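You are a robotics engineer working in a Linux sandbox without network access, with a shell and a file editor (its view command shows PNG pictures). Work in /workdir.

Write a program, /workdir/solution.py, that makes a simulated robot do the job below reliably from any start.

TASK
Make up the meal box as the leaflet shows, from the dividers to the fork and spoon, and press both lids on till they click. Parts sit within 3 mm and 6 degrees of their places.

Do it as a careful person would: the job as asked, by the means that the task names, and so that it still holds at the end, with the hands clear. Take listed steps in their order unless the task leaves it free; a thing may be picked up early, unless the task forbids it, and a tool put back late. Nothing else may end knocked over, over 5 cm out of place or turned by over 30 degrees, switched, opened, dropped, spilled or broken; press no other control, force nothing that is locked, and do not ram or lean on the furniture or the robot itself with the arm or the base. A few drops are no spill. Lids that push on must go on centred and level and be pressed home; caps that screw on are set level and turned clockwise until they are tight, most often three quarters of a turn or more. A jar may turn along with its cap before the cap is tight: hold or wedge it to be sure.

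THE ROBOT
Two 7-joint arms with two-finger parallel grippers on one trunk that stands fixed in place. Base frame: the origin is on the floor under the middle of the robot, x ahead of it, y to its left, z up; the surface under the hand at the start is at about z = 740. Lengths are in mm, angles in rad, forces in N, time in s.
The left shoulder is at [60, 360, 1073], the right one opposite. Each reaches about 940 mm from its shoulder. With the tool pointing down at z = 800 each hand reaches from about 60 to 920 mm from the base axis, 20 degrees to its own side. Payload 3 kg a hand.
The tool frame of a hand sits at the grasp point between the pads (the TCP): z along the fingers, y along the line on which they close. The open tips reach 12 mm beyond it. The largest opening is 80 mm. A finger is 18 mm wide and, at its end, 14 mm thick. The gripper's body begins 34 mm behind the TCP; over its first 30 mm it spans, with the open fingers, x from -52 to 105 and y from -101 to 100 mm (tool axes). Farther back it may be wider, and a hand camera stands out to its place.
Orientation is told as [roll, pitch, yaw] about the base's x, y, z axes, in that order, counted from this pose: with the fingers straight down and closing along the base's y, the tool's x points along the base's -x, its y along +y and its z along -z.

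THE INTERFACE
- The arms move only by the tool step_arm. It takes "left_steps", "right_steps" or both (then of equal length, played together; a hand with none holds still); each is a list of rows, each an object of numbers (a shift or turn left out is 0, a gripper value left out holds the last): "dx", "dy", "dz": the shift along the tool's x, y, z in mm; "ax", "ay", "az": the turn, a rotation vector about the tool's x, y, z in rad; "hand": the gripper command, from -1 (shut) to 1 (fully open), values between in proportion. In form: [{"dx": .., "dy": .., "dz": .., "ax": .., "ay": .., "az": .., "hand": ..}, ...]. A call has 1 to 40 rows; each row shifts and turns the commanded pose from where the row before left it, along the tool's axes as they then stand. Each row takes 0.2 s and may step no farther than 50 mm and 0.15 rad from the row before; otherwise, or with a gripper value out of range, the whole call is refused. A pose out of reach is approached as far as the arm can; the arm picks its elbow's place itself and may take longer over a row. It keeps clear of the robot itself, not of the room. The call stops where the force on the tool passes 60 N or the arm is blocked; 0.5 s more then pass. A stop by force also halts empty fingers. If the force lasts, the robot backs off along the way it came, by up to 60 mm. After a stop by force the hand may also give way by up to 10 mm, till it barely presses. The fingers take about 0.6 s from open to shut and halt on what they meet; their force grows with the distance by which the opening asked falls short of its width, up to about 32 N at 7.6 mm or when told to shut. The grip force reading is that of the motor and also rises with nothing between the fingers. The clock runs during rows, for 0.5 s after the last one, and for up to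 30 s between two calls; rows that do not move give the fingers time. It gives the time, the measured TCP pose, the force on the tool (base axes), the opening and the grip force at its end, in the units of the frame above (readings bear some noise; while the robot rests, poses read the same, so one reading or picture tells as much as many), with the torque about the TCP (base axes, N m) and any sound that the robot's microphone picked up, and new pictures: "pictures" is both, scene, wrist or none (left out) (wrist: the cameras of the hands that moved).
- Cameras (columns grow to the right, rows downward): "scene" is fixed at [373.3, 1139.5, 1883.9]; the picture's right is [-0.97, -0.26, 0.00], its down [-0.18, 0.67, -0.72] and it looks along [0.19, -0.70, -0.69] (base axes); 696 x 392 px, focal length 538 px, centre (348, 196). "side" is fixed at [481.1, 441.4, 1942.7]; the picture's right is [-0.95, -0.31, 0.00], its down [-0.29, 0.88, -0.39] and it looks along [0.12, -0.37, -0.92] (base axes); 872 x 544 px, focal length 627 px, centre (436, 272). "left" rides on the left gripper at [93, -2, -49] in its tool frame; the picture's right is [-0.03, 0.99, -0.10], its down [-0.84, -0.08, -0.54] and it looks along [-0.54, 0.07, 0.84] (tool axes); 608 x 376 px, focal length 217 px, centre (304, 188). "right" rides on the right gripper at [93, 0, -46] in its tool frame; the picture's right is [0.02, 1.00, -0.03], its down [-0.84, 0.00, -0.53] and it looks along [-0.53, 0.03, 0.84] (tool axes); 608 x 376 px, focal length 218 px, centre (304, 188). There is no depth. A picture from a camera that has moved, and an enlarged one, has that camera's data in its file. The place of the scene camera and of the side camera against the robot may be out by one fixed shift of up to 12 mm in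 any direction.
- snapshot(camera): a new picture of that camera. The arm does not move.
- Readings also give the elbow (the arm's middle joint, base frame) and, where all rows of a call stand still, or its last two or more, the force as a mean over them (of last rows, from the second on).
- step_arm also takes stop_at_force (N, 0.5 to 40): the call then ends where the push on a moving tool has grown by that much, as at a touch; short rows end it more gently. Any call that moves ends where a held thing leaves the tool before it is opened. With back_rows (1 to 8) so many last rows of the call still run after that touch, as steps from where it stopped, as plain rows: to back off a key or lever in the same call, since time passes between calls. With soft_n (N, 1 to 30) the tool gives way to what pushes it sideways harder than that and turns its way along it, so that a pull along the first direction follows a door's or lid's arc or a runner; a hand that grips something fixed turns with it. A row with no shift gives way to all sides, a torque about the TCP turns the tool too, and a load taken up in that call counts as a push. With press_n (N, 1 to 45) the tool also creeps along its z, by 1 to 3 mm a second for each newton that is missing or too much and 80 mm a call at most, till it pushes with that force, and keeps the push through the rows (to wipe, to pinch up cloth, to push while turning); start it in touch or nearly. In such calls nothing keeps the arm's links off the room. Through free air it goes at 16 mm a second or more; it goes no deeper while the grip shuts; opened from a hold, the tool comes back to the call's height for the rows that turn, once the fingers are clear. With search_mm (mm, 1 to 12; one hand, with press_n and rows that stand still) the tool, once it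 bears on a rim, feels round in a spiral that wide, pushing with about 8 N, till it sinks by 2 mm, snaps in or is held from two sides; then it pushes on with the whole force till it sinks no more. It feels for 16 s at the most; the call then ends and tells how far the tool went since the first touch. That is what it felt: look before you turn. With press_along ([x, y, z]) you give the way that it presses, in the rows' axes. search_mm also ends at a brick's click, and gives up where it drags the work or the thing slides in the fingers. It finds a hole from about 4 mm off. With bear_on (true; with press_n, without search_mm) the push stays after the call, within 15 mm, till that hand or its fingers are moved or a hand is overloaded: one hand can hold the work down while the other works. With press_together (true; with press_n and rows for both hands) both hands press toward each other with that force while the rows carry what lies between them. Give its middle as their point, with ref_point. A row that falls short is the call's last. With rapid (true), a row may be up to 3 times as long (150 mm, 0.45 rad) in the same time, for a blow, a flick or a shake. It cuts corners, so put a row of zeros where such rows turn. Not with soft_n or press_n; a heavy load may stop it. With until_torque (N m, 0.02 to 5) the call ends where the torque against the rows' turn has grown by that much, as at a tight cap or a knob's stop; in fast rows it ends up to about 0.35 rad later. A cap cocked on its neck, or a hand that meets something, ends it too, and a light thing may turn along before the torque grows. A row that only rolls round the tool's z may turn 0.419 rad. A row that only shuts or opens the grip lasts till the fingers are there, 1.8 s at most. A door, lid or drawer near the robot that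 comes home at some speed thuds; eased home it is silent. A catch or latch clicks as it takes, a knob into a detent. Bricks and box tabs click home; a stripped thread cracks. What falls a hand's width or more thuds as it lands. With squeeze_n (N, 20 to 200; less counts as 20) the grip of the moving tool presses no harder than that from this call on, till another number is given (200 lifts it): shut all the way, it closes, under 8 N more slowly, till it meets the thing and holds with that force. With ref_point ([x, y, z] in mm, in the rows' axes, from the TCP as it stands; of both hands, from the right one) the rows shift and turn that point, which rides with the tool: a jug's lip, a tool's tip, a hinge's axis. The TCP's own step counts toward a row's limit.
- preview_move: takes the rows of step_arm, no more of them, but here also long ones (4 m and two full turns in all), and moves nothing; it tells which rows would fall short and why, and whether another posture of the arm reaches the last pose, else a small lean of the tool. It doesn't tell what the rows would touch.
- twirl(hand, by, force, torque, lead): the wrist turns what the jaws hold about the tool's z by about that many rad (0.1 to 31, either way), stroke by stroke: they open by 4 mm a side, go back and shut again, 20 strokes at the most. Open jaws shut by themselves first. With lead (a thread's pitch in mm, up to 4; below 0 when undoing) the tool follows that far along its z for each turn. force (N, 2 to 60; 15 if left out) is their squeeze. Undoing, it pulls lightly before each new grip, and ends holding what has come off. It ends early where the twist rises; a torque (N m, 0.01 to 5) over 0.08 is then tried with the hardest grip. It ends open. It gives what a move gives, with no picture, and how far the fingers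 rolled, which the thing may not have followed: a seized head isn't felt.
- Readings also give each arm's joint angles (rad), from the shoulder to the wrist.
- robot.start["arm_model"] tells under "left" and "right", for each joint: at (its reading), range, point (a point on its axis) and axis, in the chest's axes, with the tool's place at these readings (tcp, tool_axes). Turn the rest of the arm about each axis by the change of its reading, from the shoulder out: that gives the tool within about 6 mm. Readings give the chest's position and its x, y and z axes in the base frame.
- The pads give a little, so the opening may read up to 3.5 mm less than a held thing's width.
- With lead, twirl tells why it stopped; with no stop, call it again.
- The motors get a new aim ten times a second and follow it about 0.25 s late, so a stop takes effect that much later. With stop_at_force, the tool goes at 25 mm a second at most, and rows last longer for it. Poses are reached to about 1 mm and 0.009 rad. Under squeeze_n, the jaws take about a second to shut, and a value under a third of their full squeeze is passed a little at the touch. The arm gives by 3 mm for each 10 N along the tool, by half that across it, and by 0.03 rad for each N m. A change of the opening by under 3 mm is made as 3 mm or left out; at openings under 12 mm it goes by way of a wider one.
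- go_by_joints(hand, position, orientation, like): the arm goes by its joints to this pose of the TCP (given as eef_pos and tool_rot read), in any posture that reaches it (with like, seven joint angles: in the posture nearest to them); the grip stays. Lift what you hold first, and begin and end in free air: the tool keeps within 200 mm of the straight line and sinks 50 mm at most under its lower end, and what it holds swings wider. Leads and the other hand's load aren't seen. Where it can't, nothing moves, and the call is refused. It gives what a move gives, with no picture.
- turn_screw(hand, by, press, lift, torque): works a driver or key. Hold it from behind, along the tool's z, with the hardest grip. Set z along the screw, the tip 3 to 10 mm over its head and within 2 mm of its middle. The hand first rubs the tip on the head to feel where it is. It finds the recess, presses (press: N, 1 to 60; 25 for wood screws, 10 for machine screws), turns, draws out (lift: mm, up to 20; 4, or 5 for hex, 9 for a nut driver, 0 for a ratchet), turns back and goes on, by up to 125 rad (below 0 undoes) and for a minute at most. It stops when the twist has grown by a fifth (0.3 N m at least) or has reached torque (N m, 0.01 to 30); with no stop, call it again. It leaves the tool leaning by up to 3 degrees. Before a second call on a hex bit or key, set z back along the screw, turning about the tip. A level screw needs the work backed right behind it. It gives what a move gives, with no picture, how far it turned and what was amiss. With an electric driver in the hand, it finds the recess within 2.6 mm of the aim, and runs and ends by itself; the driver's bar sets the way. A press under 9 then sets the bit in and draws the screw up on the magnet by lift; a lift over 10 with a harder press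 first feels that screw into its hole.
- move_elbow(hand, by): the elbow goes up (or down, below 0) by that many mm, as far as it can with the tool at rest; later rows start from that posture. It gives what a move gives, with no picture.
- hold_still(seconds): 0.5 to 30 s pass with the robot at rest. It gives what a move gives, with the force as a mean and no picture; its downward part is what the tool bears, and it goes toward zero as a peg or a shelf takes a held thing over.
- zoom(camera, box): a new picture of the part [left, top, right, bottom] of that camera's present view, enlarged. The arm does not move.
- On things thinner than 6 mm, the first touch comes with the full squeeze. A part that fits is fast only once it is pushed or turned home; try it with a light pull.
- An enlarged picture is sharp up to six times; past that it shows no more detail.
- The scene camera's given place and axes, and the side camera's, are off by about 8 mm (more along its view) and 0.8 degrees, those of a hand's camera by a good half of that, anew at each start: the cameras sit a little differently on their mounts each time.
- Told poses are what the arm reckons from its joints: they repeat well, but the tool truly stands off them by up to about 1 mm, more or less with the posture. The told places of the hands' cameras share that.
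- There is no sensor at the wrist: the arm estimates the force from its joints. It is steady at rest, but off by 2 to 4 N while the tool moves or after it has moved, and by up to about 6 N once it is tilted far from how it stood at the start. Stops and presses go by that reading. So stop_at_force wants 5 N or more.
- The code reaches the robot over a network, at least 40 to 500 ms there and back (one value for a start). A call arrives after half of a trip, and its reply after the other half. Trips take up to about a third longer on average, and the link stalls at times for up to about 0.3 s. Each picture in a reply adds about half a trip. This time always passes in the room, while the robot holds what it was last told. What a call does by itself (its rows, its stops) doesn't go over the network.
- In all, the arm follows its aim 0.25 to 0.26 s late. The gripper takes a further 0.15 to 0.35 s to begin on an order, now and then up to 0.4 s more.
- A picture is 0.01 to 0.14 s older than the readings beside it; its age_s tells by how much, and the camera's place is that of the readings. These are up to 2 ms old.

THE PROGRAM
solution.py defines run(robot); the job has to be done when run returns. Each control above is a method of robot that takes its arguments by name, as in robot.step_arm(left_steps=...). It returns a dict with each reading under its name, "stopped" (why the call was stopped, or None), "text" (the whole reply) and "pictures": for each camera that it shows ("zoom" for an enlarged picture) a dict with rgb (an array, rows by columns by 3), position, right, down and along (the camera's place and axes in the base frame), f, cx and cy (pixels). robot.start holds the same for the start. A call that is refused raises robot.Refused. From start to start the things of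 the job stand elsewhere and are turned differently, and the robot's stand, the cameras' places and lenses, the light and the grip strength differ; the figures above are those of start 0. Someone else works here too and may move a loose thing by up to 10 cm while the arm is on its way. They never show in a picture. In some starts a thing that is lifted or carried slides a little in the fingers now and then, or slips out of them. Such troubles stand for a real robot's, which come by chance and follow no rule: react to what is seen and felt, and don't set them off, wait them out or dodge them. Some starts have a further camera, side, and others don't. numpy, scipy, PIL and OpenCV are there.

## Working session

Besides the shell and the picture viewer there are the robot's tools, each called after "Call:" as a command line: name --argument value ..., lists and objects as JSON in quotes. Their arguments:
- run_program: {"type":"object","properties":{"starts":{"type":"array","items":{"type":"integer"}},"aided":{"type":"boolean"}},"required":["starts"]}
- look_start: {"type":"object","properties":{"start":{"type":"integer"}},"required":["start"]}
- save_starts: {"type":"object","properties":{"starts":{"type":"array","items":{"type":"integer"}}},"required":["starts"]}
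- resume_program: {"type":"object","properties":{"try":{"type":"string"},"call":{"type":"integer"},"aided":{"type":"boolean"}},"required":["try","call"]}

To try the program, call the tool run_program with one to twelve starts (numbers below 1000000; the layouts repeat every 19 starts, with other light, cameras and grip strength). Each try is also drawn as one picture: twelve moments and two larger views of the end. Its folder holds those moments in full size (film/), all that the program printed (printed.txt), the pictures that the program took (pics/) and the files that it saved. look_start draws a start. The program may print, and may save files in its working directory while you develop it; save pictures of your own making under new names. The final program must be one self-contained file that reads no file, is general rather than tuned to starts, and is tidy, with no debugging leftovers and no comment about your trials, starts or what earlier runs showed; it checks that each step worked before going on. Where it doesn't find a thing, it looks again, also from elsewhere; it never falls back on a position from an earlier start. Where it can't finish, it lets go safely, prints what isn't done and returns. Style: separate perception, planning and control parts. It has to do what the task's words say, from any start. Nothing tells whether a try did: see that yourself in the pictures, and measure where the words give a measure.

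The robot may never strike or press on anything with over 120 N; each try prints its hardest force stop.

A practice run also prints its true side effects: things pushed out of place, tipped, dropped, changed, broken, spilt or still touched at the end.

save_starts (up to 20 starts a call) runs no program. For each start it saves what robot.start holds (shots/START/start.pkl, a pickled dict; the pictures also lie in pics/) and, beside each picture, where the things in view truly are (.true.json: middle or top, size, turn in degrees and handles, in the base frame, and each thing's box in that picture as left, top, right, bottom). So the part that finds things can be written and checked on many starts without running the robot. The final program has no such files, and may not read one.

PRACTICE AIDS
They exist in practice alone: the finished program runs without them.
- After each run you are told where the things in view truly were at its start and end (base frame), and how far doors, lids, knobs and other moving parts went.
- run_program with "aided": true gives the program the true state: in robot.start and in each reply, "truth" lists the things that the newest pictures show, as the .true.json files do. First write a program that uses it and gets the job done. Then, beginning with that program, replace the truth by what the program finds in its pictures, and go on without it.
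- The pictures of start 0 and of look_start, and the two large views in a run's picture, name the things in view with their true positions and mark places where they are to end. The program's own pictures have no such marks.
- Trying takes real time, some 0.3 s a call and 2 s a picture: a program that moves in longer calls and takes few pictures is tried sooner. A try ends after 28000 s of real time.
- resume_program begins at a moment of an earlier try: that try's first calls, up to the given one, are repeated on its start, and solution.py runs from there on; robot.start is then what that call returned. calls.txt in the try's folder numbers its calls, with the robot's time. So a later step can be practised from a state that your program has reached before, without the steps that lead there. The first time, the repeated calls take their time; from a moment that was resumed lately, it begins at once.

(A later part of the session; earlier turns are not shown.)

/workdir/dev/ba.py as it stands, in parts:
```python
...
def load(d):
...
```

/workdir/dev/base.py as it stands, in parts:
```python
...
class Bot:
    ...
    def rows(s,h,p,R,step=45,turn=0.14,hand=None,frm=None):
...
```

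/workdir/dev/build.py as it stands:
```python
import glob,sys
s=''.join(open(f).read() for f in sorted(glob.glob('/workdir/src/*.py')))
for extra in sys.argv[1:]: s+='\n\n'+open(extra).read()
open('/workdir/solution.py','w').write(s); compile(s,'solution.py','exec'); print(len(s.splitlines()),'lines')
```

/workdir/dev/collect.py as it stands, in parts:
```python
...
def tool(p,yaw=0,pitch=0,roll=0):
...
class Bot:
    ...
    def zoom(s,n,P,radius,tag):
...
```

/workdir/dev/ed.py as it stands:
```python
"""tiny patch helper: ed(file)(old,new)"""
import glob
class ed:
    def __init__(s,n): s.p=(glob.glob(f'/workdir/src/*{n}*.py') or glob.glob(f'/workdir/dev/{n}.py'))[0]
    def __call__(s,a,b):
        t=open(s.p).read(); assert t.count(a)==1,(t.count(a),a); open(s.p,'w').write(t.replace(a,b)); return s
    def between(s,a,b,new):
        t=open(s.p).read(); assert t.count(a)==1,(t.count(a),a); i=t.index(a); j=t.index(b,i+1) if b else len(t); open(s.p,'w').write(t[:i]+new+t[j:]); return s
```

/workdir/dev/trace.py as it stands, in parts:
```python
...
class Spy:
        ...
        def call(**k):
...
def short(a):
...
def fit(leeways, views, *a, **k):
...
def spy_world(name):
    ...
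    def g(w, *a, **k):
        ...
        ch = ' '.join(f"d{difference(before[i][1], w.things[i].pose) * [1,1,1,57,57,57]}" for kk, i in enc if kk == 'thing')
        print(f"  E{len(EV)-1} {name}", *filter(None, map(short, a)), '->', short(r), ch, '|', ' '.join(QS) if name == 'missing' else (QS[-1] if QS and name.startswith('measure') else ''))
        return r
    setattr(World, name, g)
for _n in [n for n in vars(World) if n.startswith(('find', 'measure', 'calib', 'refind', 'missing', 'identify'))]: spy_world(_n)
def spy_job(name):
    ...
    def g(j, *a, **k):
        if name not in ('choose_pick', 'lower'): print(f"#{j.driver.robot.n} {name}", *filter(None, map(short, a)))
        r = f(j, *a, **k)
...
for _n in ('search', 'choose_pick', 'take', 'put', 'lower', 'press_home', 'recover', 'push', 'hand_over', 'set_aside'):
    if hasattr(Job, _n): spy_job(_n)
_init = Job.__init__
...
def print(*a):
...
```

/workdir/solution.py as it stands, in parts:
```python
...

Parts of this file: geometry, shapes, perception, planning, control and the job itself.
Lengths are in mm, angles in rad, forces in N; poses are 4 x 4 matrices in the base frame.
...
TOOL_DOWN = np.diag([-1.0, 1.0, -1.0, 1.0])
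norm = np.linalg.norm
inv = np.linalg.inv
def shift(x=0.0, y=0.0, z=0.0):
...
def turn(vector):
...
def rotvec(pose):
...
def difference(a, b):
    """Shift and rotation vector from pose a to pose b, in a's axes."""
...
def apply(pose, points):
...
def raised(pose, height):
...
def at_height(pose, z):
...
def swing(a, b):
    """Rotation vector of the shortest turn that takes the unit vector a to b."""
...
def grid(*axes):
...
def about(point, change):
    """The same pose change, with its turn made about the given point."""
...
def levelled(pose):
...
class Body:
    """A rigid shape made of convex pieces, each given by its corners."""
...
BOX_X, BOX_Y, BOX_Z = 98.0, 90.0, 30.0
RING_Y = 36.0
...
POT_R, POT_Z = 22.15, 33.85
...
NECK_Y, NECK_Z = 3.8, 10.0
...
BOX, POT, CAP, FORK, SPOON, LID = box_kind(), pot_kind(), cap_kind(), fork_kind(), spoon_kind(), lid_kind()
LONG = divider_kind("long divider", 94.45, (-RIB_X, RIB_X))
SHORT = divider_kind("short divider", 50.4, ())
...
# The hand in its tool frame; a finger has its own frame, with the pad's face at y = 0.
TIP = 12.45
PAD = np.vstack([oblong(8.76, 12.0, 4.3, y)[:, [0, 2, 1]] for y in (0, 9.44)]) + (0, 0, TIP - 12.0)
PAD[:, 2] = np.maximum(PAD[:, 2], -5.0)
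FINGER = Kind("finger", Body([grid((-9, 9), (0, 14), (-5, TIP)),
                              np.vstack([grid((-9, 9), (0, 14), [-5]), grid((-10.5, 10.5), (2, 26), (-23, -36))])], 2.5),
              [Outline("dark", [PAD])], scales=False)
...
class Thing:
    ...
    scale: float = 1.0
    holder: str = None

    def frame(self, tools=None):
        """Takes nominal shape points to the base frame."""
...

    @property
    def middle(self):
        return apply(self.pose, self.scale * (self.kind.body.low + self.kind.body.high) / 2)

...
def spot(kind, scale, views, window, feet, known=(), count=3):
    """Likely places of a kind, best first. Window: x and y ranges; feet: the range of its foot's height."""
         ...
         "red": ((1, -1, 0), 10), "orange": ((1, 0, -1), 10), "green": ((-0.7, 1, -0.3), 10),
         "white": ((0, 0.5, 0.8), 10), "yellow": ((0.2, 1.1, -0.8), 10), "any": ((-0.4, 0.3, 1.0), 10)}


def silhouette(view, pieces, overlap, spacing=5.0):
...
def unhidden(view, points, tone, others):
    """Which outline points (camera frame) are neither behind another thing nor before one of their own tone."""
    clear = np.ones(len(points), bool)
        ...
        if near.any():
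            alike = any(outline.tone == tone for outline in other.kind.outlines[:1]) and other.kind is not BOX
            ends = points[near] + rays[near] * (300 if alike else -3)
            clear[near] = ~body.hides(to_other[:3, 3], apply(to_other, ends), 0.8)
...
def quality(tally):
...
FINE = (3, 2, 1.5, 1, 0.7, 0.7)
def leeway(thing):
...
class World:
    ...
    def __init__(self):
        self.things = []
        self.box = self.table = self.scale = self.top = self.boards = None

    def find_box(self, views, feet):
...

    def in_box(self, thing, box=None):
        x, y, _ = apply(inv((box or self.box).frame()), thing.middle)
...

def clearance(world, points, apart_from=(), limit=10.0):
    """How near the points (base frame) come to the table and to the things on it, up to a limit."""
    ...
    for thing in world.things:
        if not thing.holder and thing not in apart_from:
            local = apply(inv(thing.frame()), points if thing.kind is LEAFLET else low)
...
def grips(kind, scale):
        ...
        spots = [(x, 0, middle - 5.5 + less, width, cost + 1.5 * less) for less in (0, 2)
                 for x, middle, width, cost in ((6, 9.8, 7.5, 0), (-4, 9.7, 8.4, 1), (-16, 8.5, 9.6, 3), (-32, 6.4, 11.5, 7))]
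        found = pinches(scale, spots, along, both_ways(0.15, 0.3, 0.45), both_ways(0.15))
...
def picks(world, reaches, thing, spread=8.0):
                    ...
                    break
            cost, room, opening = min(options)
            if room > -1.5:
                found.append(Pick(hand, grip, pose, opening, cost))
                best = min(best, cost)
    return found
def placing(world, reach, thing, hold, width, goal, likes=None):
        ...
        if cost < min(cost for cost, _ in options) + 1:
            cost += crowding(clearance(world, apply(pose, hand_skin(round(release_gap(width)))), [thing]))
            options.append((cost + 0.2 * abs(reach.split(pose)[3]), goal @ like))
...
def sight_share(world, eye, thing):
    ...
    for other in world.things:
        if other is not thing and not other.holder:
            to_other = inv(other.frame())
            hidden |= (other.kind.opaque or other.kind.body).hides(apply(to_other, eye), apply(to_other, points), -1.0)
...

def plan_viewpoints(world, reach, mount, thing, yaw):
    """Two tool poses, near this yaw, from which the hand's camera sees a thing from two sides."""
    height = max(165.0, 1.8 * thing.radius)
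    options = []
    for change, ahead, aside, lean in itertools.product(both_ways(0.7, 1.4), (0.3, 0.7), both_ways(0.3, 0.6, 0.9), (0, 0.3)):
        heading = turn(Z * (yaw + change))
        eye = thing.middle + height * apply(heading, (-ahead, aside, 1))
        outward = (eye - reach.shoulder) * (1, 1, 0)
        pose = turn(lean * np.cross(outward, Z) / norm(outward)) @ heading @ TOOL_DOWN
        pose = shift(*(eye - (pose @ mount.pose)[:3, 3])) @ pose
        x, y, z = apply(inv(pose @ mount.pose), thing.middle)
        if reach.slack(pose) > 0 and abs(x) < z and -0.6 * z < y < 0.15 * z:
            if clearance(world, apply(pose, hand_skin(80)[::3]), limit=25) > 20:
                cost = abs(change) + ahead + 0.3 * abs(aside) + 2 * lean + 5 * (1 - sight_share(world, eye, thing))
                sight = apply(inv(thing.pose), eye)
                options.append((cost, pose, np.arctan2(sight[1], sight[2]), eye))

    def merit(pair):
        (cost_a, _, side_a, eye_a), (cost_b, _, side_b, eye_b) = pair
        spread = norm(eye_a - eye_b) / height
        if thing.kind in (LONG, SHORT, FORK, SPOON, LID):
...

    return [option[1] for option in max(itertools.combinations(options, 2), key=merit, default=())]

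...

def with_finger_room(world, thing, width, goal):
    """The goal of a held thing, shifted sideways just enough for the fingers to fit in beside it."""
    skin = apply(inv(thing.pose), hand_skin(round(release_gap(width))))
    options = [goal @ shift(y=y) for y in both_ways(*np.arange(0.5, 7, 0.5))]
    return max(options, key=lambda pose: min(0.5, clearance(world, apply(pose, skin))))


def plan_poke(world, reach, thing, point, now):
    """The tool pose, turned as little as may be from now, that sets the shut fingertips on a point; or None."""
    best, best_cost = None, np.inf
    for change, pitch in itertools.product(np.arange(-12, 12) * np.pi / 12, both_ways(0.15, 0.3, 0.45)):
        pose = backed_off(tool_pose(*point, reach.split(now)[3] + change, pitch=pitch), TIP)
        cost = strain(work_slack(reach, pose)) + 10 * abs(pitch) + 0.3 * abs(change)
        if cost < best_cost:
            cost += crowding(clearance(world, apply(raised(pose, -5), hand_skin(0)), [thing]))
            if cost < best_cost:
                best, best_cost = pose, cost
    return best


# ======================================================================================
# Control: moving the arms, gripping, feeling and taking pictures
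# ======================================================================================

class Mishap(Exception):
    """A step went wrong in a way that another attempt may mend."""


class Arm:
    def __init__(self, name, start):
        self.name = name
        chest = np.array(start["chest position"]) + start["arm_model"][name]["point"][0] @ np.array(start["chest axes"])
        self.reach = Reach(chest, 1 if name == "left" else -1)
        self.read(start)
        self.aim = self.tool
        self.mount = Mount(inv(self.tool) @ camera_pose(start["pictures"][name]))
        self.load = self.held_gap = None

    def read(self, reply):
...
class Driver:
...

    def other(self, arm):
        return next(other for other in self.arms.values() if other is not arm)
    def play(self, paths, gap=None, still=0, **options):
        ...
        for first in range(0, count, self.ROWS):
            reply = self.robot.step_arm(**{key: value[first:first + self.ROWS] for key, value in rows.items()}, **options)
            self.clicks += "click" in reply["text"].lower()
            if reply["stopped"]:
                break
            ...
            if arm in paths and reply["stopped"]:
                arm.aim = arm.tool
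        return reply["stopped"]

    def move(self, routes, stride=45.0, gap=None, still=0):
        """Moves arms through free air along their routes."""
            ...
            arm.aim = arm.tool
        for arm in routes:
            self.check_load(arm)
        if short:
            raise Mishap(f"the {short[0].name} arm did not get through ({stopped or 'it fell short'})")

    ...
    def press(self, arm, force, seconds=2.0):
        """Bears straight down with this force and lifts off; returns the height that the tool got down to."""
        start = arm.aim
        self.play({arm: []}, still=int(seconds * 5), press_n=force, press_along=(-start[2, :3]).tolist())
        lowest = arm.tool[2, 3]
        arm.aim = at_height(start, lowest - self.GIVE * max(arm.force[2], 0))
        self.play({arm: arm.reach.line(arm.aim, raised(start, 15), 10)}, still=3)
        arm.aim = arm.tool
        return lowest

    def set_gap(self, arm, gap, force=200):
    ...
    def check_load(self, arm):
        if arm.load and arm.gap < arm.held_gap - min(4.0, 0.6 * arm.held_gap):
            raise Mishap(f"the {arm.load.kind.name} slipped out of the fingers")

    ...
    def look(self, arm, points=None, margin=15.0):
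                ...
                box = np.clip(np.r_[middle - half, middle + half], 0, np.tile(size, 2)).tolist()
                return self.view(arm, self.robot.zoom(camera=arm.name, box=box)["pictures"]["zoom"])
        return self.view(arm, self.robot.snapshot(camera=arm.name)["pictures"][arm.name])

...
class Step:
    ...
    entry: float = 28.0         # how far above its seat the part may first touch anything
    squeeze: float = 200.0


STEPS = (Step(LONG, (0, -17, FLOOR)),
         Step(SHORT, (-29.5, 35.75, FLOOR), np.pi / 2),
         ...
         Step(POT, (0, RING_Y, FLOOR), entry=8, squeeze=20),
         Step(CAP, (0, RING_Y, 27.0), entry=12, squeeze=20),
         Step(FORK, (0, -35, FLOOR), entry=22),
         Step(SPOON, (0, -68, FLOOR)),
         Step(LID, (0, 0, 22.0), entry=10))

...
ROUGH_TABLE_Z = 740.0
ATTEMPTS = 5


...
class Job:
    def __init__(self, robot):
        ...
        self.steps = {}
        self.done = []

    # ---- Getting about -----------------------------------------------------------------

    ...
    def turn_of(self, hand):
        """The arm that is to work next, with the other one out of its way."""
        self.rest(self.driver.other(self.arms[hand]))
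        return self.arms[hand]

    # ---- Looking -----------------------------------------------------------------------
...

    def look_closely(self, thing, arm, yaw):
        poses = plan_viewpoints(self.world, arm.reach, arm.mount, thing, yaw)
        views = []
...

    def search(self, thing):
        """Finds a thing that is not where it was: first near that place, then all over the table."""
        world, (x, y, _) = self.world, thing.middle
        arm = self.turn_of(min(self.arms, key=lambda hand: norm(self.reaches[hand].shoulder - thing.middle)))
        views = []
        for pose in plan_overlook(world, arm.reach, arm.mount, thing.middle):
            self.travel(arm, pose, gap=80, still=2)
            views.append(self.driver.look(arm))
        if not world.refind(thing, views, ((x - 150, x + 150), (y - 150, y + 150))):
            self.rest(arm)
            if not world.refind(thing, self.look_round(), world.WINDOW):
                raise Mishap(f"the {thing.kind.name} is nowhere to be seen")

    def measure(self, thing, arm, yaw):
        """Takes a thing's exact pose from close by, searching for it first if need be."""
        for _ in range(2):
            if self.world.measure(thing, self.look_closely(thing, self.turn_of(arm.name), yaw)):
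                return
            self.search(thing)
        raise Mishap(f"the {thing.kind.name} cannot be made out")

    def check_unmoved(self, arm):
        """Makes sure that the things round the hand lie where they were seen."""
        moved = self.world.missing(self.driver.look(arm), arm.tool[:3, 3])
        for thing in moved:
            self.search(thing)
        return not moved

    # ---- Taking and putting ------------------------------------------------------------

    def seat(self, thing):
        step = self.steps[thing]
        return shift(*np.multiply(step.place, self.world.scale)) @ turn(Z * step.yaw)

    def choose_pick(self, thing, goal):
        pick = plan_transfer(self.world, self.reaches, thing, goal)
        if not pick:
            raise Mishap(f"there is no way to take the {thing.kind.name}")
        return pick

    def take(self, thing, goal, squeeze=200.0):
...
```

View /workdir/view/a.png

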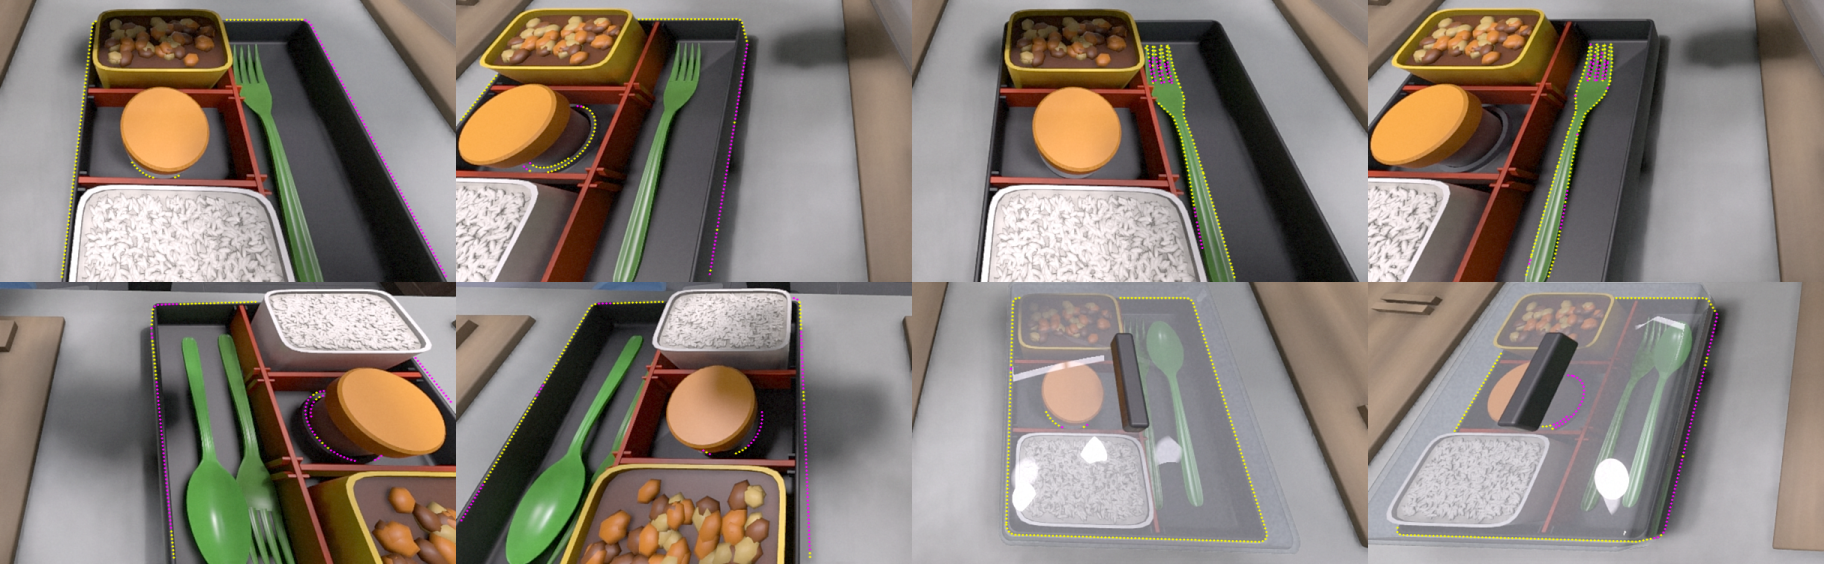

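```bash
cd /workdir/dev
python3 - <<'E'
from ed import ed
e=ed('perception')
e("    holder: str = None\n","    holder: str = None\n    lost: bool = False                  # whether it has left this pose and has to be searched for\n")
e('''"any": ((-0.4, 0.3, 1.0), 10)}
''','''"any": ((-0.4, 0.3, 1.0), 10)}
ALIKE = ({"orange", "yellow"}, {"orange", "red"}, {"green", "yellow"})
''')
e('''            alike = any(outline.tone == tone for outline in other.kind.outlines[:1]) and other.kind is not BOX
''','''            alike = other.kind is not BOX and any(outline.tone == tone or {outline.tone, tone} in ALIKE
                                                  for outline in other.kind.outlines[:1])
''')
e("nor before one of their own tone","nor before one of a like tone")
e("        self.things = []\n","        self.things = []\n        self.snags = []                 # where fingertips met something that was not seen\n")
e.between("    def in_box(",None,'''    def in_box(self, thing):
        x, y, _ = apply(inv(self.box.frame()), thing.middle)
        return thing is not self.box and not thing.holder and abs(x) < BOX_X and abs(y) < BOX_Y

    def move_box(self, pose):
        """Gives the box a new pose; what is in it goes along."""
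        change = pose @ inv(self.box.pose)
        for thing in list(filter(self.in_box, self.things)) + [self.box]:
            thing.pose = change @ thing.pose

    def track_box(self, views):
        """Fits the box, which slides easily, to views of it; returns whether they bear it out."""
        trial, others = replace(self.box), [thing for thing in self.things if thing is not self.box]
        guesses = [trial.pose @ shift(x, y) for x, y in itertools.product((0, 8, -8), repeat=2)]
        found = refine_from(trial, guesses, views, others) > 0.45
        if found:
            self.move_box(trial.pose)
        return found

    def refind(self, thing, views, window):
        """Looks for a thing anew in a window; returns whether it was found."""
        if thing is self.box:
            for _, guess in spot(BOX, self.scale, views, window, (self.table, self.table), count=1):
                turns = [guess.pose @ turn(Z * quarter * np.pi / 2) for quarter in range(4)]
                self.move_box(at_height(max(turns, key=lambda pose: pose[:3, 0] @ thing.pose[:3, 0]), self.table))
            return self.track_box(views)
        found = self.identify(thing.kind, views, window, [other for other in self.things if other.lost], highest=50)
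        if found:
            thing.pose = found.pose
        return bool(found)

    def measure(self, thing, views):
        """Fits a lying thing to close views; returns whether each of them bears it out."""
        if thing is self.box:
            return self.track_box(views)
        before = thing.pose
        merit = refine_from(thing, tilted_guesses(thing), views, self.things)
        if thing.kind in (FORK, SPOON):
            over = about(thing.middle, turn(thing.pose[:3, 0] * np.pi)) @ thing.pose
            merit = refine_from(thing, [thing.pose, over], views, self.things, enough=1)
        tally = refine(thing, views, self.things, FINE[-2:])
        if not views or merit < 0.4 or min(map(quality, tally)) < 0.25:
            thing.pose = before
            return False
        return True

    def measure_load(self, thing, views):
        """Fits a held thing, which may have slid in the fingers; returns whether the views bear it out."""
        before = thing.pose
        slides = [shift(x, 0, z) @ turn(Y * pitch) @ before for x, z, pitch in
                  sorted(itertools.product((0, 8, -8), (0, 6), (0, 0.15, -0.15, 0.35, -0.35)), key=np.count_nonzero)]
        if refine_from(thing, slides, views, self.things, enough=0.6) < 0.3:
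            thing.pose = before
            return False
        return True

    def match_up(self, thing, base, views):
        """Fits a held thing together with what it is to go on, so that their errors cancel."""
        trial, others = replace(base), [other for other in self.things if other is not base]
        fit({thing: leeway(thing), trial: (1, 1, 0.1, 1e-3, 1e-3, 0.02)}, views, others + [trial], FINE)
        if base is self.box:
            self.move_box(trial.pose)
        base.pose = trial.pose

    def missing(self, view, target):
        """The lying things round a target, itself included, that the view should show and does not."""
        gone = []
        for thing in self.things:
            if thing.kind.outlines and not thing.holder and norm(thing.middle - target.middle) < 130 + thing.radius:
                trial, others = replace(thing), [other for other in self.things if other is not thing]
                tally = refine(trial, [view], others, FINE[1:] if thing is target else COARSE)
                if tally[0, 1] > 20 and quality(tally) < (0.3 if thing is target else 0.2):
                    gone.append(thing)
        return gone
''')
e=ed('shapes')
e("TIP = 12.45\n","TIP, FINGER_X, FINGER_Y = 12.45, 8.8, 13.3\n")
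e('''Body([grid((-9, 9), (0, 14), (-5, TIP)),
                              np.vstack([grid((-9, 9), (0, 14), [-5]), grid((-10.5, 10.5), (2, 26), (-23, -36))])], 2.5)''',
'''Body([grid((-9, 9), (0, 13.6), (-5, TIP)),
                              np.vstack([grid((-9, 9), (0, 13.6), [-5]), grid((-10.5, 10.5), (2, 25), (-23, -36))])], 2.5)''')
e=ed('planning')
e("(-16, 8.5, 9.6, 3), (-32, 6.4, 11.5, 7))]","(-14, 8.7, 9.4, 2),\n                                                (-30, 6.7, 11.3, 6), (-46, 5.5, 12.6, 8))]")
e('''            cost, room, opening = min(options)
''','''            cost, room, opening = min(options)
            cost += sum(12 for tip in fingertips(pose, opening) for snag in world.snags
                        if norm((tip - snag)[:2]) < 20 and tip[2] < snag[2])
''')
e('''def clearance(''','''def fingertips(tool, gap):
    return apply(tool, grid([0], (-(gap + FINGER_Y) / 2, (gap + FINGER_Y) / 2), [TIP]))


def clearance(''')
e("hand_skin(round(release_gap(width)))), [thing]))","hand_skin(round(width))), [thing]))")
e.between("def plan_viewpoints","    def merit",'''def plan_viewpoints(world, reach, mount, thing, yaw):
    """Two tool poses, near this yaw, from which the hand's camera sees a thing (and the box it is in) from two sides."""
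    subject = world.box if world.in_box(thing) else thing
    height = max(165.0, 1.7 * subject.radius)
    options = []
    for change, ahead, aside, lean in itertools.product(both_ways(0.7, 1.4, 2.1, 2.8), (0.4, 0.7),
                                                        both_ways(0.3, 0.6, 0.9), (0, 0.3)):
        heading = turn(Z * (yaw + change))
        eye = subject.middle + height * apply(heading, (-ahead, aside, 1))
        outward = (eye - reach.shoulder) * (1, 1, 0)
        pose = turn(lean * np.cross(outward, Z) / norm(outward)) @ heading @ TOOL_DOWN
        pose = shift(*(eye - (pose @ mount.pose)[:3, 3])) @ pose
        x, y, z = apply(inv(pose @ mount.pose), subject.middle)
        if reach.slack(pose) > 0 and abs(x) < 0.8 * z and -0.5 * z < y < 0.15 * z:
            if clearance(world, apply(pose, hand_skin(80)[::9]), limit=25) > 20:
                cost = 0.5 * abs(reach.split(pose)[3] - yaw) + ahead + 0.3 * abs(aside) + 2 * lean
                sight = apply(inv(thing.pose), eye)
                options.append((cost + 5 * (1 - sight_share(world, eye, thing)), pose, np.arctan2(sight[1], sight[2]), eye))

''')
e('''        if other is not thing and not other.holder:
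            to_other''','''        if other is not thing and not other.holder and norm(other.middle - thing.middle) < other.radius + thing.radius + 50:
            to_other''')
e("    return [option[1] for option in max(itertools.combinations(options, 2)","    options = sorted(options, key=lambda option: option[0])[:70]\n    return [option[1] for option in max(itertools.combinations(options, 2)")
e.between("def with_finger_room",None,'''def with_finger_room(world, thing, width, goal):
    """The goal of a held thing, shifted sideways just enough for the fingers to fit in beside it."""
    skin = apply(inv(thing.pose), hand_skin(round(width)))
    walls = [other for other in world.things if other.kind in (BOX, LONG)]
    others = [other for other in world.things if other not in walls]
    options = [goal @ shift(y=y) for y in both_ways(*np.arange(0.25, 12, 0.25))]
    return max(options, key=lambda pose: min(0.2, clearance(world, apply(pose, skin), others)))


def plan_poke(world, reach, thing, point, now):
    """Cost and tool pose, turned as little as may be from now, for setting the shut fingertips on a point."""
    best_cost, best = np.inf, None
    for change, pitch in itertools.product(np.arange(-12, 12) * np.pi / 12, both_ways(0.15, 0.3, 0.45)):
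        pose = backed_off(tool_pose(*point, reach.split(now)[3] + change, pitch=pitch), TIP)
        cost = strain(work_slack(reach, pose)) + 10 * abs(pitch) + 0.3 * abs(change)
        if cost < best_cost:
            cost += crowding(clearance(world, apply(raised(pose, -3), hand_skin(0)), [thing]))
            if cost < best_cost:
                best_cost, best = cost, pose
    return best_cost, best


def plan_push(world, reach, thing, way):
    """Cost and tool pose for having the shut fingertips touch the neck of a fork or spoon, to push it along way."""
    best_cost, best = np.inf, None
    side = -np.sign(way @ thing.pose[:3, 1])
    for quarter, pitch in itertools.product(range(4), both_ways(0.15, 0.3)):
        if quarter % 2 and pitch:
            continue
        aside = side * (NECK_Y * thing.scale + (FINGER_X if quarter % 2 else FINGER_Y))
        tips = tool_pose(5 * thing.scale, aside, 3 + 7 * abs(pitch), quarter * np.pi / 2, pitch=pitch)
        pose = levelled(thing.pose) @ backed_off(tips, TIP)
        room = min(clearance(world, apply(pose, hand_skin(0)) + move, [thing]) for move in (way, -2.5 * way / norm(way)))
        cost = strain(work_slack(reach, pose)) + crowding(room) + 10 * abs(pitch) + 0.2 * abs(reach.split(pose)[3])
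        if room > 0 and cost < best_cost:
            best_cost, best = cost, pose
    return best_cost, best
''')
e=ed('control')
e('''    def other(self, arm):''','''    def call(self, name, **arguments):
        """Calls one of the robot's controls and listens for a lid's click."""
        try:
            reply = getattr(self.robot, name)(**arguments)
        except self.robot.Refused as refusal:
            for arm in self.arms.values():
                arm.aim = arm.tool
            raise Mishap(f"the robot refused a call ({refusal})") from refusal
        self.clicks += any(word in str(reply.get("heard")) for word in ("snap", "click"))
        return reply

    def other(self, arm):''')
e('''            reply = self.robot.step_arm(**{key: value[first:first + self.ROWS] for key, value in rows.items()}, **options)
            self.clicks += "click" in reply["text"].lower()
''','''            reply = self.call("step_arm", **{key: value[first:first + self.ROWS] for key, value in rows.items()}, **options)
''')
e('''                arm.aim = arm.tool
        return reply["stopped"]''','''                arm.aim = arm.tool
        for arm in self.arms.values():
            self.check_load(arm)
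        return reply["stopped"]''')
e('''        for arm in routes:
            self.check_load(arm)
''','')
e('''@ start
        self.check_load(arm)
''','''@ start
''')
e('''            raise Mishap(f"the {arm.load.kind.name} slipped out of the fingers")''','''            thing = arm.unload()
            thing.lost = True
            raise Mishap(f"the {thing.kind.name} slipped out of the fingers")''')
e('''    @property
    def lag''','''    def unload(self):
        """Notes that the load is no longer held, and returns it."""
        thing, self.load = self.load, None
        thing.pose, thing.holder = self.tool @ thing.pose, None
        return thing

    @property
    def lag''')
e("self.robot.zoom(camera","self.call(\"zoom\", camera")
e("self.robot.snapshot(camera","self.call(\"snapshot\", camera")
e("; returns the height that the tool got down to","")
e('''        lowest = arm.tool[2, 3]
        arm.aim = at_height(start, lowest - self''','''        arm.aim = at_height(start, arm.tool[2, 3] - self''')
e("        return lowest\n","")
e=ed('planning')
e("        if not thing.holder and thing not in apart_from:","        if not thing.holder and not thing.lost and thing not in apart_from:")
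e=ed('job')
e('''    squeeze: float = 200.0

''','''    squeeze: float = 200.0
    catch: float = 0.0          # how far above its seat a lid stands before it clicks

''')
e("(0, RING_Y, 27.0), entry=12, squeeze=20","(0, RING_Y, 32.4), entry=8, squeeze=20, catch=1.2")
e("(0, 0, 22.0), entry=10","(0, 0, 23.3), entry=9, catch=1.7")
e("ATTEMPTS = 5\n","ROUNDS = 16\n")
e("        self.done = []\n","        self.done = []\n        self.working = self.arms[\"left\"]\n")
e('''        self.rest(self.driver.other(self.arms[hand]))
        return self.arms[hand]
''','''        self.working = self.arms[hand]
        self.rest(self.driver.other(self.working))
        return self.working

    def free_arm_for(self, thing):
        """Gives the turn to the empty hand that is best placed for a thing."""
        def distance(arm):
            return norm(arm.reach.shoulder - thing.middle) - 120 * (arm is self.working and self.world.in_box(thing))

        return self.turn_of(min((arm for arm in self.arms.values() if not arm.load), key=distance).name)

    def best_arm(self, plan, purpose):
        """Gives the turn to the arm for which plan finds the cheapest pose; returns both."""
        plans = {arm: plan(arm) for arm in self.arms.values()}
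        arm = min(plans, key=lambda arm: plans[arm][0] - (arm is self.working))
        if plans[arm][1] is None:
            raise Mishap(f"there is no way to {purpose}")
        return self.turn_of(arm.name), plans[arm][1]
''')
e('''    def look_closely(self, thing, arm, yaw):
        poses = plan_viewpoints(self.world, arm.reach, arm.mount, thing, yaw)''','''    def look_closely(self, thing):
        arm = self.free_arm_for(thing)
        poses = plan_viewpoints(self.world, arm.reach, arm.mount, thing, arm.reach.split(arm.aim)[3])''')
e.between("    def search(",None,'''    def search(self, thing):
        """Finds a thing that is not where it was: first near that place, then all over the table."""
        world, (x, y, _) = self.world, thing.middle
        arm = self.free_arm_for(thing)
        views = []
        for pose in plan_overlook(world, arm.reach, arm.mount, thing.middle):
            self.travel(arm, pose, gap=80, still=2)
            views.append(self.driver.look(arm))
        if not world.refind(thing, views, ((x - 150, x + 150), (y - 150, y + 150))):
            self.rest(arm)
            if not world.refind(thing, self.look_round(), world.WINDOW):
                raise Mishap(f"the {thing.kind.name} is nowhere to be seen")
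        thing.lost = False

    def measure(self, thing):
        """Takes a thing's exact pose from close by."""
        views = self.look_closely(thing)
        for subject in [self.world.box] * bool(self.world.in_box(thing)) + [thing]:
            if not self.world.measure(subject, views):
                subject.lost = True
                raise Mishap(f"the {subject.kind.name} is not where it was")

    def check_unmoved(self, arm, target):
        """Makes sure that the target and the things round it lie where they were seen."""
        moved = self.world.missing(self.driver.look(arm), target)
        for thing in moved:
            thing.lost = True
        if moved:
            raise Mishap(f"the {moved[0].kind.name} is not where it was")

    def sight_load(self, arm, base):
        """Measures how the load lies in the fingers and where its base stands, with the idle hand's help."""
        world, thing, watcher = self.world, arm.load, self.driver.other(arm)
        skin = apply(arm.tool, thing.skin)
        if np.allclose(watcher.aim, watcher.rest):
            pose = plan_watch(world, watcher.reach, watcher.mount, arm.reach, arm.tool, skin.mean(0))
            if pose is not None:
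                self.travel(watcher, pose, gap=80, still=2)
        views = [self.driver.look(watcher, np.vstack([skin, world.box.skin])), self.driver.look(watcher, skin),
                 self.driver.look(arm), self.driver.look(arm, skin[norm(thing.skin, axis=1) < 70])]
        if not world.track_box(views):
            world.box.lost = True
            raise Mishap("the box is not where it was")
        if not world.measure_load(thing, views):
            raise Mishap(f"the {thing.kind.name} cannot be made out in the fingers")
        world.match_up(thing, base, views)

    # ---- Taking and putting ------------------------------------------------------------

    def seat(self, thing):
        """A part's pose in the box once it is in its place."""
        step = self.steps[thing]
        return shift(*np.multiply(step.place, self.world.scale)) @ turn(Z * step.yaw)

    def take(self, thing, goal, squeeze=200.0):
        """Grips a thing so that it can be set down at goal, and lifts it; returns the arm that holds it."""
        pick = plan_transfer(self.world, self.reaches, thing, goal)
        if not pick:
            raise Mishap(f"there is no way to take the {thing.kind.name}")
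        arm = self.turn_of(pick.hand)
        self.travel(arm, backed_off(pick.pose, 45), pick.opening)
        self.driver.settle(arm, backed_off(pick.pose, 30))
        self.check_unmoved(arm, thing)
        if self.driver.feel(arm, 30 * pick.pose[:3, 2]) > 3:
            self.world.snags += list(fingertips(arm.tool, arm.gap))
            raise Mishap(f"the fingers met something on the way to the {thing.kind.name}")
        self.driver.set_gap(arm, 0, squeeze)
        if not max(1.0, pick.grip.width - 6) < arm.gap < pick.grip.width + 3 + 30 * pick.grip.roll:
            self.driver.set_gap(arm, pick.opening)
            raise Mishap(f"the fingers did not close on the {thing.kind.name}")
        thing.holder = arm.name
        thing.pose = shift(*difference(arm.tool, pick.pose)[:3] * (1, 0, 1)) @ inv(pick.grip.settled)
        arm.load, arm.held_gap = thing, min(arm.gap, pick.grip.width)
        self.driver.move({arm: [raised(arm.aim, 25)]}, 6)
        return arm

    def let_go(self, arm):
        arm.unload()
        self.driver.set_gap(arm, release_gap(arm.gap))
        self.driver.move({arm: [backed_off(arm.aim, 35)]}, 12)

    def put(self, arm):
        """Sets the load down in its seat."""
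        world, thing = self.world, arm.load
        step = self.steps[thing]
        base = next(t for t in self.steps if t.kind is POT) if thing.kind is CAP else world.box
        goal = world.box.pose @ self.seat(thing)
        if base is not world.box:
            goal = shift(*(apply(base.frame(), Z * POT_Z) - goal[:3, 3]) * (1, 1, 0)) @ goal
        _, goal = placing(world, arm.reach, thing, inv(thing.pose), arm.held_gap, goal)
        on_base = inv(base.pose) @ goal
        highest = max(t.skin[:, 2].max() for t in world.things if t is world.box or world.in_box(t))
        hover, entry = highest + 10 - goal[2, 3], step.entry * world.scale + 2
        self.travel(arm, raised(goal, hover) @ inv(thing.pose), still=2)
        for _ in range(4):
            held = thing.pose
            self.sight_load(arm, base)
            goal = base.pose @ on_base
            if thing.kind in (FORK, SPOON):
                goal = with_finger_room(world, thing, arm.gap, goal)
            self.driver.move({arm: [raised(goal, hover) @ inv(thing.pose)]}, 15, still=2)
            if norm(difference(held, thing.pose) * (1, 1, 1, 50, 50, 50)) > 8:
                continue
            if hover - entry < 2 or self.driver.feel(arm, -Z * (hover - entry), stride=5) < 3:
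                self.driver.settle(arm, raised(goal, entry - 1) @ inv(thing.pose))
                if self.lower(arm, goal) < step.catch + 2.8:
                    self.let_go(arm)
                    return
            self.driver.move({arm: [raised(goal, hover) @ inv(thing.pose)]}, 8, still=2)
        raise Mishap(f"the {thing.kind.name} does not go into its seat")

    def lower(self, arm, goal):
        """Lowers the load till it bears; returns how far it then is above its goal."""
        def height():
            return (arm.tool @ arm.load.pose)[2, 3] - goal[2, 3]

        self.driver.feel(arm, -Z * (height() + 1), stride=1.5)
        return height()

    def press_on(self, thing, forces):
        """Presses a part down in its middle with the shut fingers, harder each time, till it clicks."""
        top = apply(thing.frame(), Z * thing.kind.body.high[2])
        arm, pose = self.best_arm(lambda arm: plan_poke(self.world, arm.reach, thing, top, arm.aim),
                                  f"press the {thing.kind.name}")
        self.travel(arm, raised(pose, 25), gap=0)
        for force in forces:
            self.driver.settle(arm, raised(pose, 10))
            self.driver.feel(arm, -Z * 16, stride=1.5)
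            self.driver.press(arm, force)
            if self.driver.clicks:
                break

    def push(self, thing, way):
        """Pushes a fork or spoon sideways with the shut fingers."""
        arm, pose = self.best_arm(lambda arm: plan_push(self.world, arm.reach, thing, way), f"push the {thing.kind.name}")
        start = shift(*(-2.5 * way / norm(way))) @ pose
        self.travel(arm, raised(start, 45), gap=0)
        self.driver.settle(arm, raised(start, 28))
        if self.driver.feel(arm, -Z * 28) > 3:
            raise Mishap(f"the fingers met something beside the {thing.kind.name}")
        self.driver.settle(arm, at_height(shift(*way) @ pose, arm.aim[2, 3]), 1.5)
        self.driver.move({arm: [shift(*(-1.5 * way / norm(way))) @ arm.aim, raised(start, 35)]}, 10)

    # ---- The steps ---------------------------------------------------------------------

    def misfit(self, thing):
        """How far a part is off its seat: shift and turn in the seat's axes."""
        pose = inv(self.world.box.pose @ self.seat(thing)) @ thing.pose
        turns = [rotvec(pose @ like) for like in likenesses(thing.kind)] if thing.kind.folds else [swing(Z, pose[:3, 2])]
        middle = apply(inv(thing.pose), thing.middle)
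        return apply(pose, middle) - middle, min(turns, key=norm)

    def station_box(self):
        """Brings the empty box to where the arms can fill it, unless it stands there; returns True once it does."""
        world, box = self.world, self.world.box
        if box.holder:
            self.set_down(self.arms[box.holder])
        self.measure(box)
        goal = plan_station(world, self.reaches, {thing: self.seat(thing) for thing in self.steps})
        if not np.allclose(goal, box.pose):
            arm = self.take(box, goal)
            self.travel(arm, raised(goal, 25) @ inv(box.pose))
            self.set_down(arm)
            self.measure(box)
        return True

    def set_down(self, arm):
        """Lowers the load onto whatever is under it, and lets go."""
        thing = arm.load
        self.driver.feel(arm, Z * (self.world.table - 0.5 - apply(arm.aim, thing.skin)[:, 2].min()))
        self.let_go(arm)
        if thing is self.world.box:
            thing.pose = at_height(levelled(thing.pose), self.world.table)

    def work_on(self, thing):
        """Looks how a part lies and does the next thing that is due; returns True once it sits as it should."""
        if thing.holder:
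            self.put(self.turn_of(thing.holder))
        self.measure(thing)
        step, goal = self.steps[thing], self.world.box.pose @ self.seat(thing)
        (x, y, z), turned = self.misfit(thing)
        aside = np.hypot(x / 2 if thing.kind in (LONG, SHORT) else x, y)
        if step.catch and aside < 4 and z < step.catch + 3:
            if self.driver.clicks and thing in self.pressed:
                return True
            self.press_on(thing, (25, 45, 45))
            self.pressed.add(thing)
        elif aside < 2 and z < 2.2 and norm(turned) < 0.08:
            return True
        elif thing.kind in (LONG, SHORT, POT) and aside < 2 and z < 5 and thing not in self.pressed:
            self.pressed.add(thing)
            self.press_on(thing, [15])
        elif thing.kind in (FORK, SPOON) and abs(x) < 1.7 and 1 < abs(y) < 14 and z < 2.2 and norm(turned) < 0.15 and self.can_push(thing, -y * goal[:3, 1]):
            self.push(thing, -y * goal[:3, 1])
        else:
            self.pressed.discard(thing)
            self.put(self.take(thing, goal, step.squeeze))
        return False

    def can_push(self, thing, way):
        return any(plan_push(self.world, reach, thing, way)[1] is not None for reach in self.reaches.values())

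    def get_clear(self):
        """Brings both hands into free air."""
        for arm in self.arms.values():
            lowest = apply(arm.tool, arm.load.skin if arm.load else hand_skin(0))[:, 2].min()
            if lowest < self.world.table + 60:
                self.driver.move({arm: [raised(arm.aim, self.world.table + 65 - lowest)]}, 10)

    def persist(self, action, *args):
        """Repeats an action till it reports success, mending mishaps in between."""
        shaken = False
        for _ in range(ROUNDS):
            try:
                if shaken:
                    self.get_clear()
                for thing in self.world.things:
                    if thing.lost:
                        self.search(thing)
                shaken = False
                if action(*args):
                    return
            except Mishap as mishap:
                print(f"Trying again: {mishap}.")
                shaken = True
        raise Unfinished("repeated attempts did not succeed")

    def run(self):
        self.survey()
        self.persist(self.station_box)
        for thing in self.steps:
            self.driver.clicks = 0
            self.persist(self.work_on, thing)
            self.done.append(thing)
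        self.rest(self.turn_of(self.working.name))


def run(robot):
    Job(robot).run()
''')
e("        self.done = []\n","        self.done = []\n        self.pressed = set()\n")
e=ed('trace')
e("('find', 'measure', 'calib', 'refind', 'missing', 'identify')","('find', 'measure', 'calib', 'refind', 'missing', 'identify', 'match_up')")
e("name.startswith('measure')","name.startswith(('measure', 'match'))")
e.between("        if name not in ('choose_pick'","    if hasattr(Job",'''        if name not in ('misfit', 'lower'): print(f"#{j.driver.robot.n} {name}", *filter(None, map(short, a)))
        r = f(j, *a, **k)
        if name == 'lower': print('   lowered to', round(r, 1))
        if name == 'misfit' and norm(r[0]) < 30: print('MISFIT', a[0].kind.name, r[0], r[1] * 57.3)
        return r
    setattr(Job, name, g)
_pt = plan_transfer
def plan_transfer(*a):
    r = _pt(*a); print('  ', short(r)); return r
for _n in ('search', 'misfit', 'take', 'put', 'lower', 'press_on', 'push', 'hand_over', 'set_down'):
''')
E
cd .. && python3 dev/build.py dev/trace.py && python3 -m pyflakes solution.py 2>&1 | head
```

```text
1914 lines
python3.13: No module named pyflakes
```

Call:
run_program --starts '[0,2,4]' --aided true

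```text
start 0: the program ran to its end; ended at 1022 s after 611 calls; force stops 0; side effects: none; picture: runs/011_start0/film.png
truly, at the start (base frame, mm): meal box middle [695.0, -69.0, 755.0], turned -15.0 degrees; long divider middle [903.0, 163.0, 761.0], turned -97.0 degrees; short divider middle [837.0, 213.0, 761.0], turned 77.0 degrees; short divider middle [786.0, 215.0, 761.0], turned 98.0 degrees; rice tub middle [700.0, 270.0, 771.0], turned -153.0 degrees; stew tub middle [655.0, 162.0, 771.0], turned 42.0 degrees; sauce pot middle [774.0, 347.0, 766.0], turned 79.0 degrees; takeaway fork middle [652.0, -331.0, 764.0], turned -87.0 degrees; takeaway spoon middle [526.0, -354.0, 745.0], turned -104.0 degrees; sauce pot lid middle [661.0, 408.0, 752.0], turned -113.0 degrees; meal box lid middle [782.0, -345.0, 778.0], turned 98.0 degrees; meal lid board middle [709.0, -332.0, 749.0], turned -96.0 degrees
truly, at the end (base frame, mm): meal box middle [688.0, -16.0, 755.0], turned -5.0 degrees; long divider middle [687.0, -31.0, 756.0], turned -5.0 degrees; short divider middle [662.0, 23.0, 756.0], turned -95.0 degrees; short divider middle [721.0, 18.0, 756.0], turned 85.0 degrees; rice tub middle [629.0, 25.0, 766.0], turned 175.0 degrees; stew tub middle [754.0, 15.0, 766.0], turned -5.0 degrees; sauce pot middle [691.0, 19.0, 761.0], turned 73.0 degrees; takeaway fork middle [685.0, -57.0, 749.0], turned -6.0 degrees; takeaway spoon middle [526.0, -354.0, 745.0], turned -104.0 degrees; sauce pot lid middle [691.0, 19.0, 778.0], turned -42.0 degrees; meal box lid middle [782.0, -345.0, 778.0], turned 98.0 degrees; meal lid board middle [709.0, -332.0, 749.0], turned -96.0 degrees; divider board middle [783.0, 260.0, 748.0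], turned -99.0 degrees
Trying again: the pot lid does not go into its seat.
Trying again: the fork is not where it was.
Trying again: the fork is nowhere to be seen.
Trying again: the fork is nowhere to be seen.
Trying again: the fork is nowhere to be seen.
Trying again: the fork is nowhere to be seen.
Trying again: the fork is nowhere to be seen.
Trying again: the left arm did not get through (it fell short).
Trying again: the right arm did not get through (it fell short).
Trying again: the fork is nowhere to be seen.
Trying again: the fork is nowhere to be seen.
Trying again: the fork is nowhere to be seen.
Trying again: the fork is nowhere to be seen.
Trying again: the fork is nowhere to be seen.
Trying again: the left arm did not get through (it fell short).
Trying again: the fork is nowhere to be seen.
n, thing)
 ~~~~~~~~~~~~^^^^^^^^^^^^^^^^^^^^^
 File "solution.py", line 1818, in persist
 raise Unfinished("repeated attempts did not succeed")
<run_path>.Unfinished: repeated attempts did not succeed

END t 1020.9 calls 611 views 270 cpu 80

start 2: the program ran to its end; ended at 889 s after 445 calls; force stops 0; side effects: none; picture: runs/011_start2/film.png
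truly, at the start (base frame, mm): meal box middle [812.0, 186.0, 763.0], turned 63.0 degrees; long divider middle [709.0, 565.0, 770.0], turned -57.0 degrees; short divider middle [755.0, 415.0, 770.0], turned 100.0 degrees; short divider middle [704.0, 407.0, 770.0], turned 100.0 degrees; rice tub middle [564.0, 361.0, 780.0], turned -63.0 degrees; stew tub middle [525.0, 473.0, 780.0], turned -145.0 degrees; sauce pot middle [652.0, 461.0, 774.0], turned -159.0 degrees; takeaway fork middle [702.0, -159.0, 768.0], turned 116.0 degrees; takeaway spoon middle [616.0, -262.0, 757.0], turned 143.0 degrees; sauce pot lid middle [595.0, 621.0, 754.0], turned -11.0 degrees; meal box lid middle [900.0, -120.0, 787.0], turned 3.0 degrees; divider board middle [660.0, 446.0, 756.0], turned -80.0 degrees; meal lid board middle [762.0, -151.0, 756.0], turned -77.0 degrees
truly, at the end (base frame, mm): meal box middle [681.0, 101.0, 763.0], turned 23.0 degrees; long divider middle [688.0, 86.0, 765.0], turned 23.0 degrees; short divider middle [638.0, 123.0, 765.0], turned 113.0 degrees; short divider middle [695.0, 148.0, 765.0], turned 113.0 degrees; rice tub middle [608.0, 109.0, 774.0], turned -157.0 degrees; stew tub middle [726.0, 161.0, 774.0], turned -157.0 degrees; sauce pot middle [666.0, 136.0, 769.0], turned -151.0 degrees; takeaway fork middle [697.0, 69.0, 758.0], turned 26.0 degrees; takeaway spoon middle [616.0, -262.0, 757.0], turned 143.0 degrees; sauce pot lid middle [666.0, 136.0, 787.0], turned -18.0 degrees; meal box lid middle [900.0, -120.0, 787.0], turned 3.0 degrees; meal lid board middle [762.0, -151.0, 756.0], turned -77.0 degrees; divider board middle [660.0, 446.0, 756.0], turned -80.0 degrees; meal box leaflet middle [1101.0, 155.0, 880.0],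 turned -69.0 degrees
Trying again: the fork is not where it was.
Trying again: the fork is nowhere to be seen.
Trying again: the fork is nowhere to be seen.
Trying again: the fork is nowhere to be seen.
Trying again: the fork is nowhere to be seen.
Trying again: the left arm did not get through (it fell short).
Trying again: the fork is nowhere to be seen.
Trying again: the right arm did not get through (it fell short).
Trying again: the right arm did not get through (it fell short).
Trying again: the right arm did not get through (it fell short).
Trying again: the right arm did not get through (it fell short).
Trying again: the right arm did not get through (it fell short).
Trying again: the right arm did not get through (it fell short).
Trying again: the right arm did not get through (it fell short).
n, thing)
 ~~~~~~~~~~~~^^^^^^^^^^^^^^^^^^^^^
 File "solution.py", line 1818, in persist
 raise Unfinished("repeated attempts did not succeed")
<run_path>.Unfinished: repeated attempts did not succeed

END t 889.1 calls 445 views 171 cpu 63

start 4: the program ran to its end; ended at 955 s after 585 calls; force stops 0; side effects: none; picture: runs/011_start4/film.png
truly, at the start (base frame, mm): meal box middle [790.0, 76.0, 755.0], turned -121.0 degrees; long divider middle [863.0, 360.0, 752.0], turned 98.0 degrees; short divider middle [763.0, 389.0, 761.0], turned 113.0 degrees; short divider middle [725.0, 370.0, 761.0], turned 119.0 degrees; rice tub middle [561.0, 265.0, 769.0], turned -85.0 degrees; stew tub middle [565.0, 367.0, 769.0], turned 87.0 degrees; sauce pot middle [679.0, 483.0, 765.0], turned -92.0 degrees; takeaway fork middle [693.0, -247.0, 765.0], turned 95.0 degrees; takeaway spoon middle [638.0, -366.0, 757.0], turned 101.0 degrees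; sauce pot lid middle [576.0, 445.0, 755.0], turned -43.0 degrees; meal box lid middle [871.0, -329.0, 774.0], turned -157.0 degrees; divider board middle [668.0, 388.0, 749.0], turned -71.0 degrees; meal lid board middle [763.0, -250.0, 750.0], turned -86.0 degrees
truly, at the end (base frame, mm): meal box middle [732.0, 61.0, 755.0], turned -121.0 degrees; long divider middle [719.0, 69.0, 756.0], turned -121.0 degrees; short divider middle [746.0, 20.0, 756.0], turned 149.0 degrees; short divider middle [774.0, 67.0, 756.0], turned 149.0 degrees; rice tub middle [787.0, 95.0, 765.0], turned -121.0 degrees; stew tub middle [728.0, -5.0, 765.0], turned 58.0 degrees; sauce pot middle [759.0, 45.0, 760.0], turned -50.0 degrees; takeaway fork middle [698.0, 81.0, 750.0], turned -122.0 degrees; takeaway spoon middle [638.0, -366.0, 757.0], turned 101.0 degrees; sauce pot lid middle [759.0, 45.0, 776.0], turned -29.0 degrees; meal box lid middle [871.0, -330.0, 774.0], turned -157.0 degrees; meal lid board middle [763.0, -250.0, 750.0], turned -86.0 degrees; divider board middle [668.0, 388.0, 749.0], turned -71.0 degrees; meal box leaflet middle [1092.0, 228.0, 873.0], turned -103.0 degrees
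Trying again: the fork is not where it was.
Trying again: the fork is nowhere to be seen.
Trying again: the fork is nowhere to be seen.
Trying again: the fork is nowhere to be seen.
Trying again: the fork is nowhere to be seen.
Trying again: the fork is nowhere to be seen.
Trying again: the left arm did not get through (it fell short).
Trying again: the fork is nowhere to be seen.
Trying again: the right arm did not get through (it fell short).
Trying again: the fork is nowhere to be seen.
Trying again: the fork is nowhere to be seen.
Trying again: the fork is nowhere to be seen.
Trying again: the fork is nowhere to be seen.
Trying again: the fork is nowhere to be seen.
n, thing)
 ~~~~~~~~~~~~^^^^^^^^^^^^^^^^^^^^^
 File "solution.py", line 1818, in persist
 raise Unfinished("repeated attempts did not succeed")
<run_path>.Unfinished: repeated attempts did not succeed

END t 955.1 calls 585 views 252 cpu 69
```

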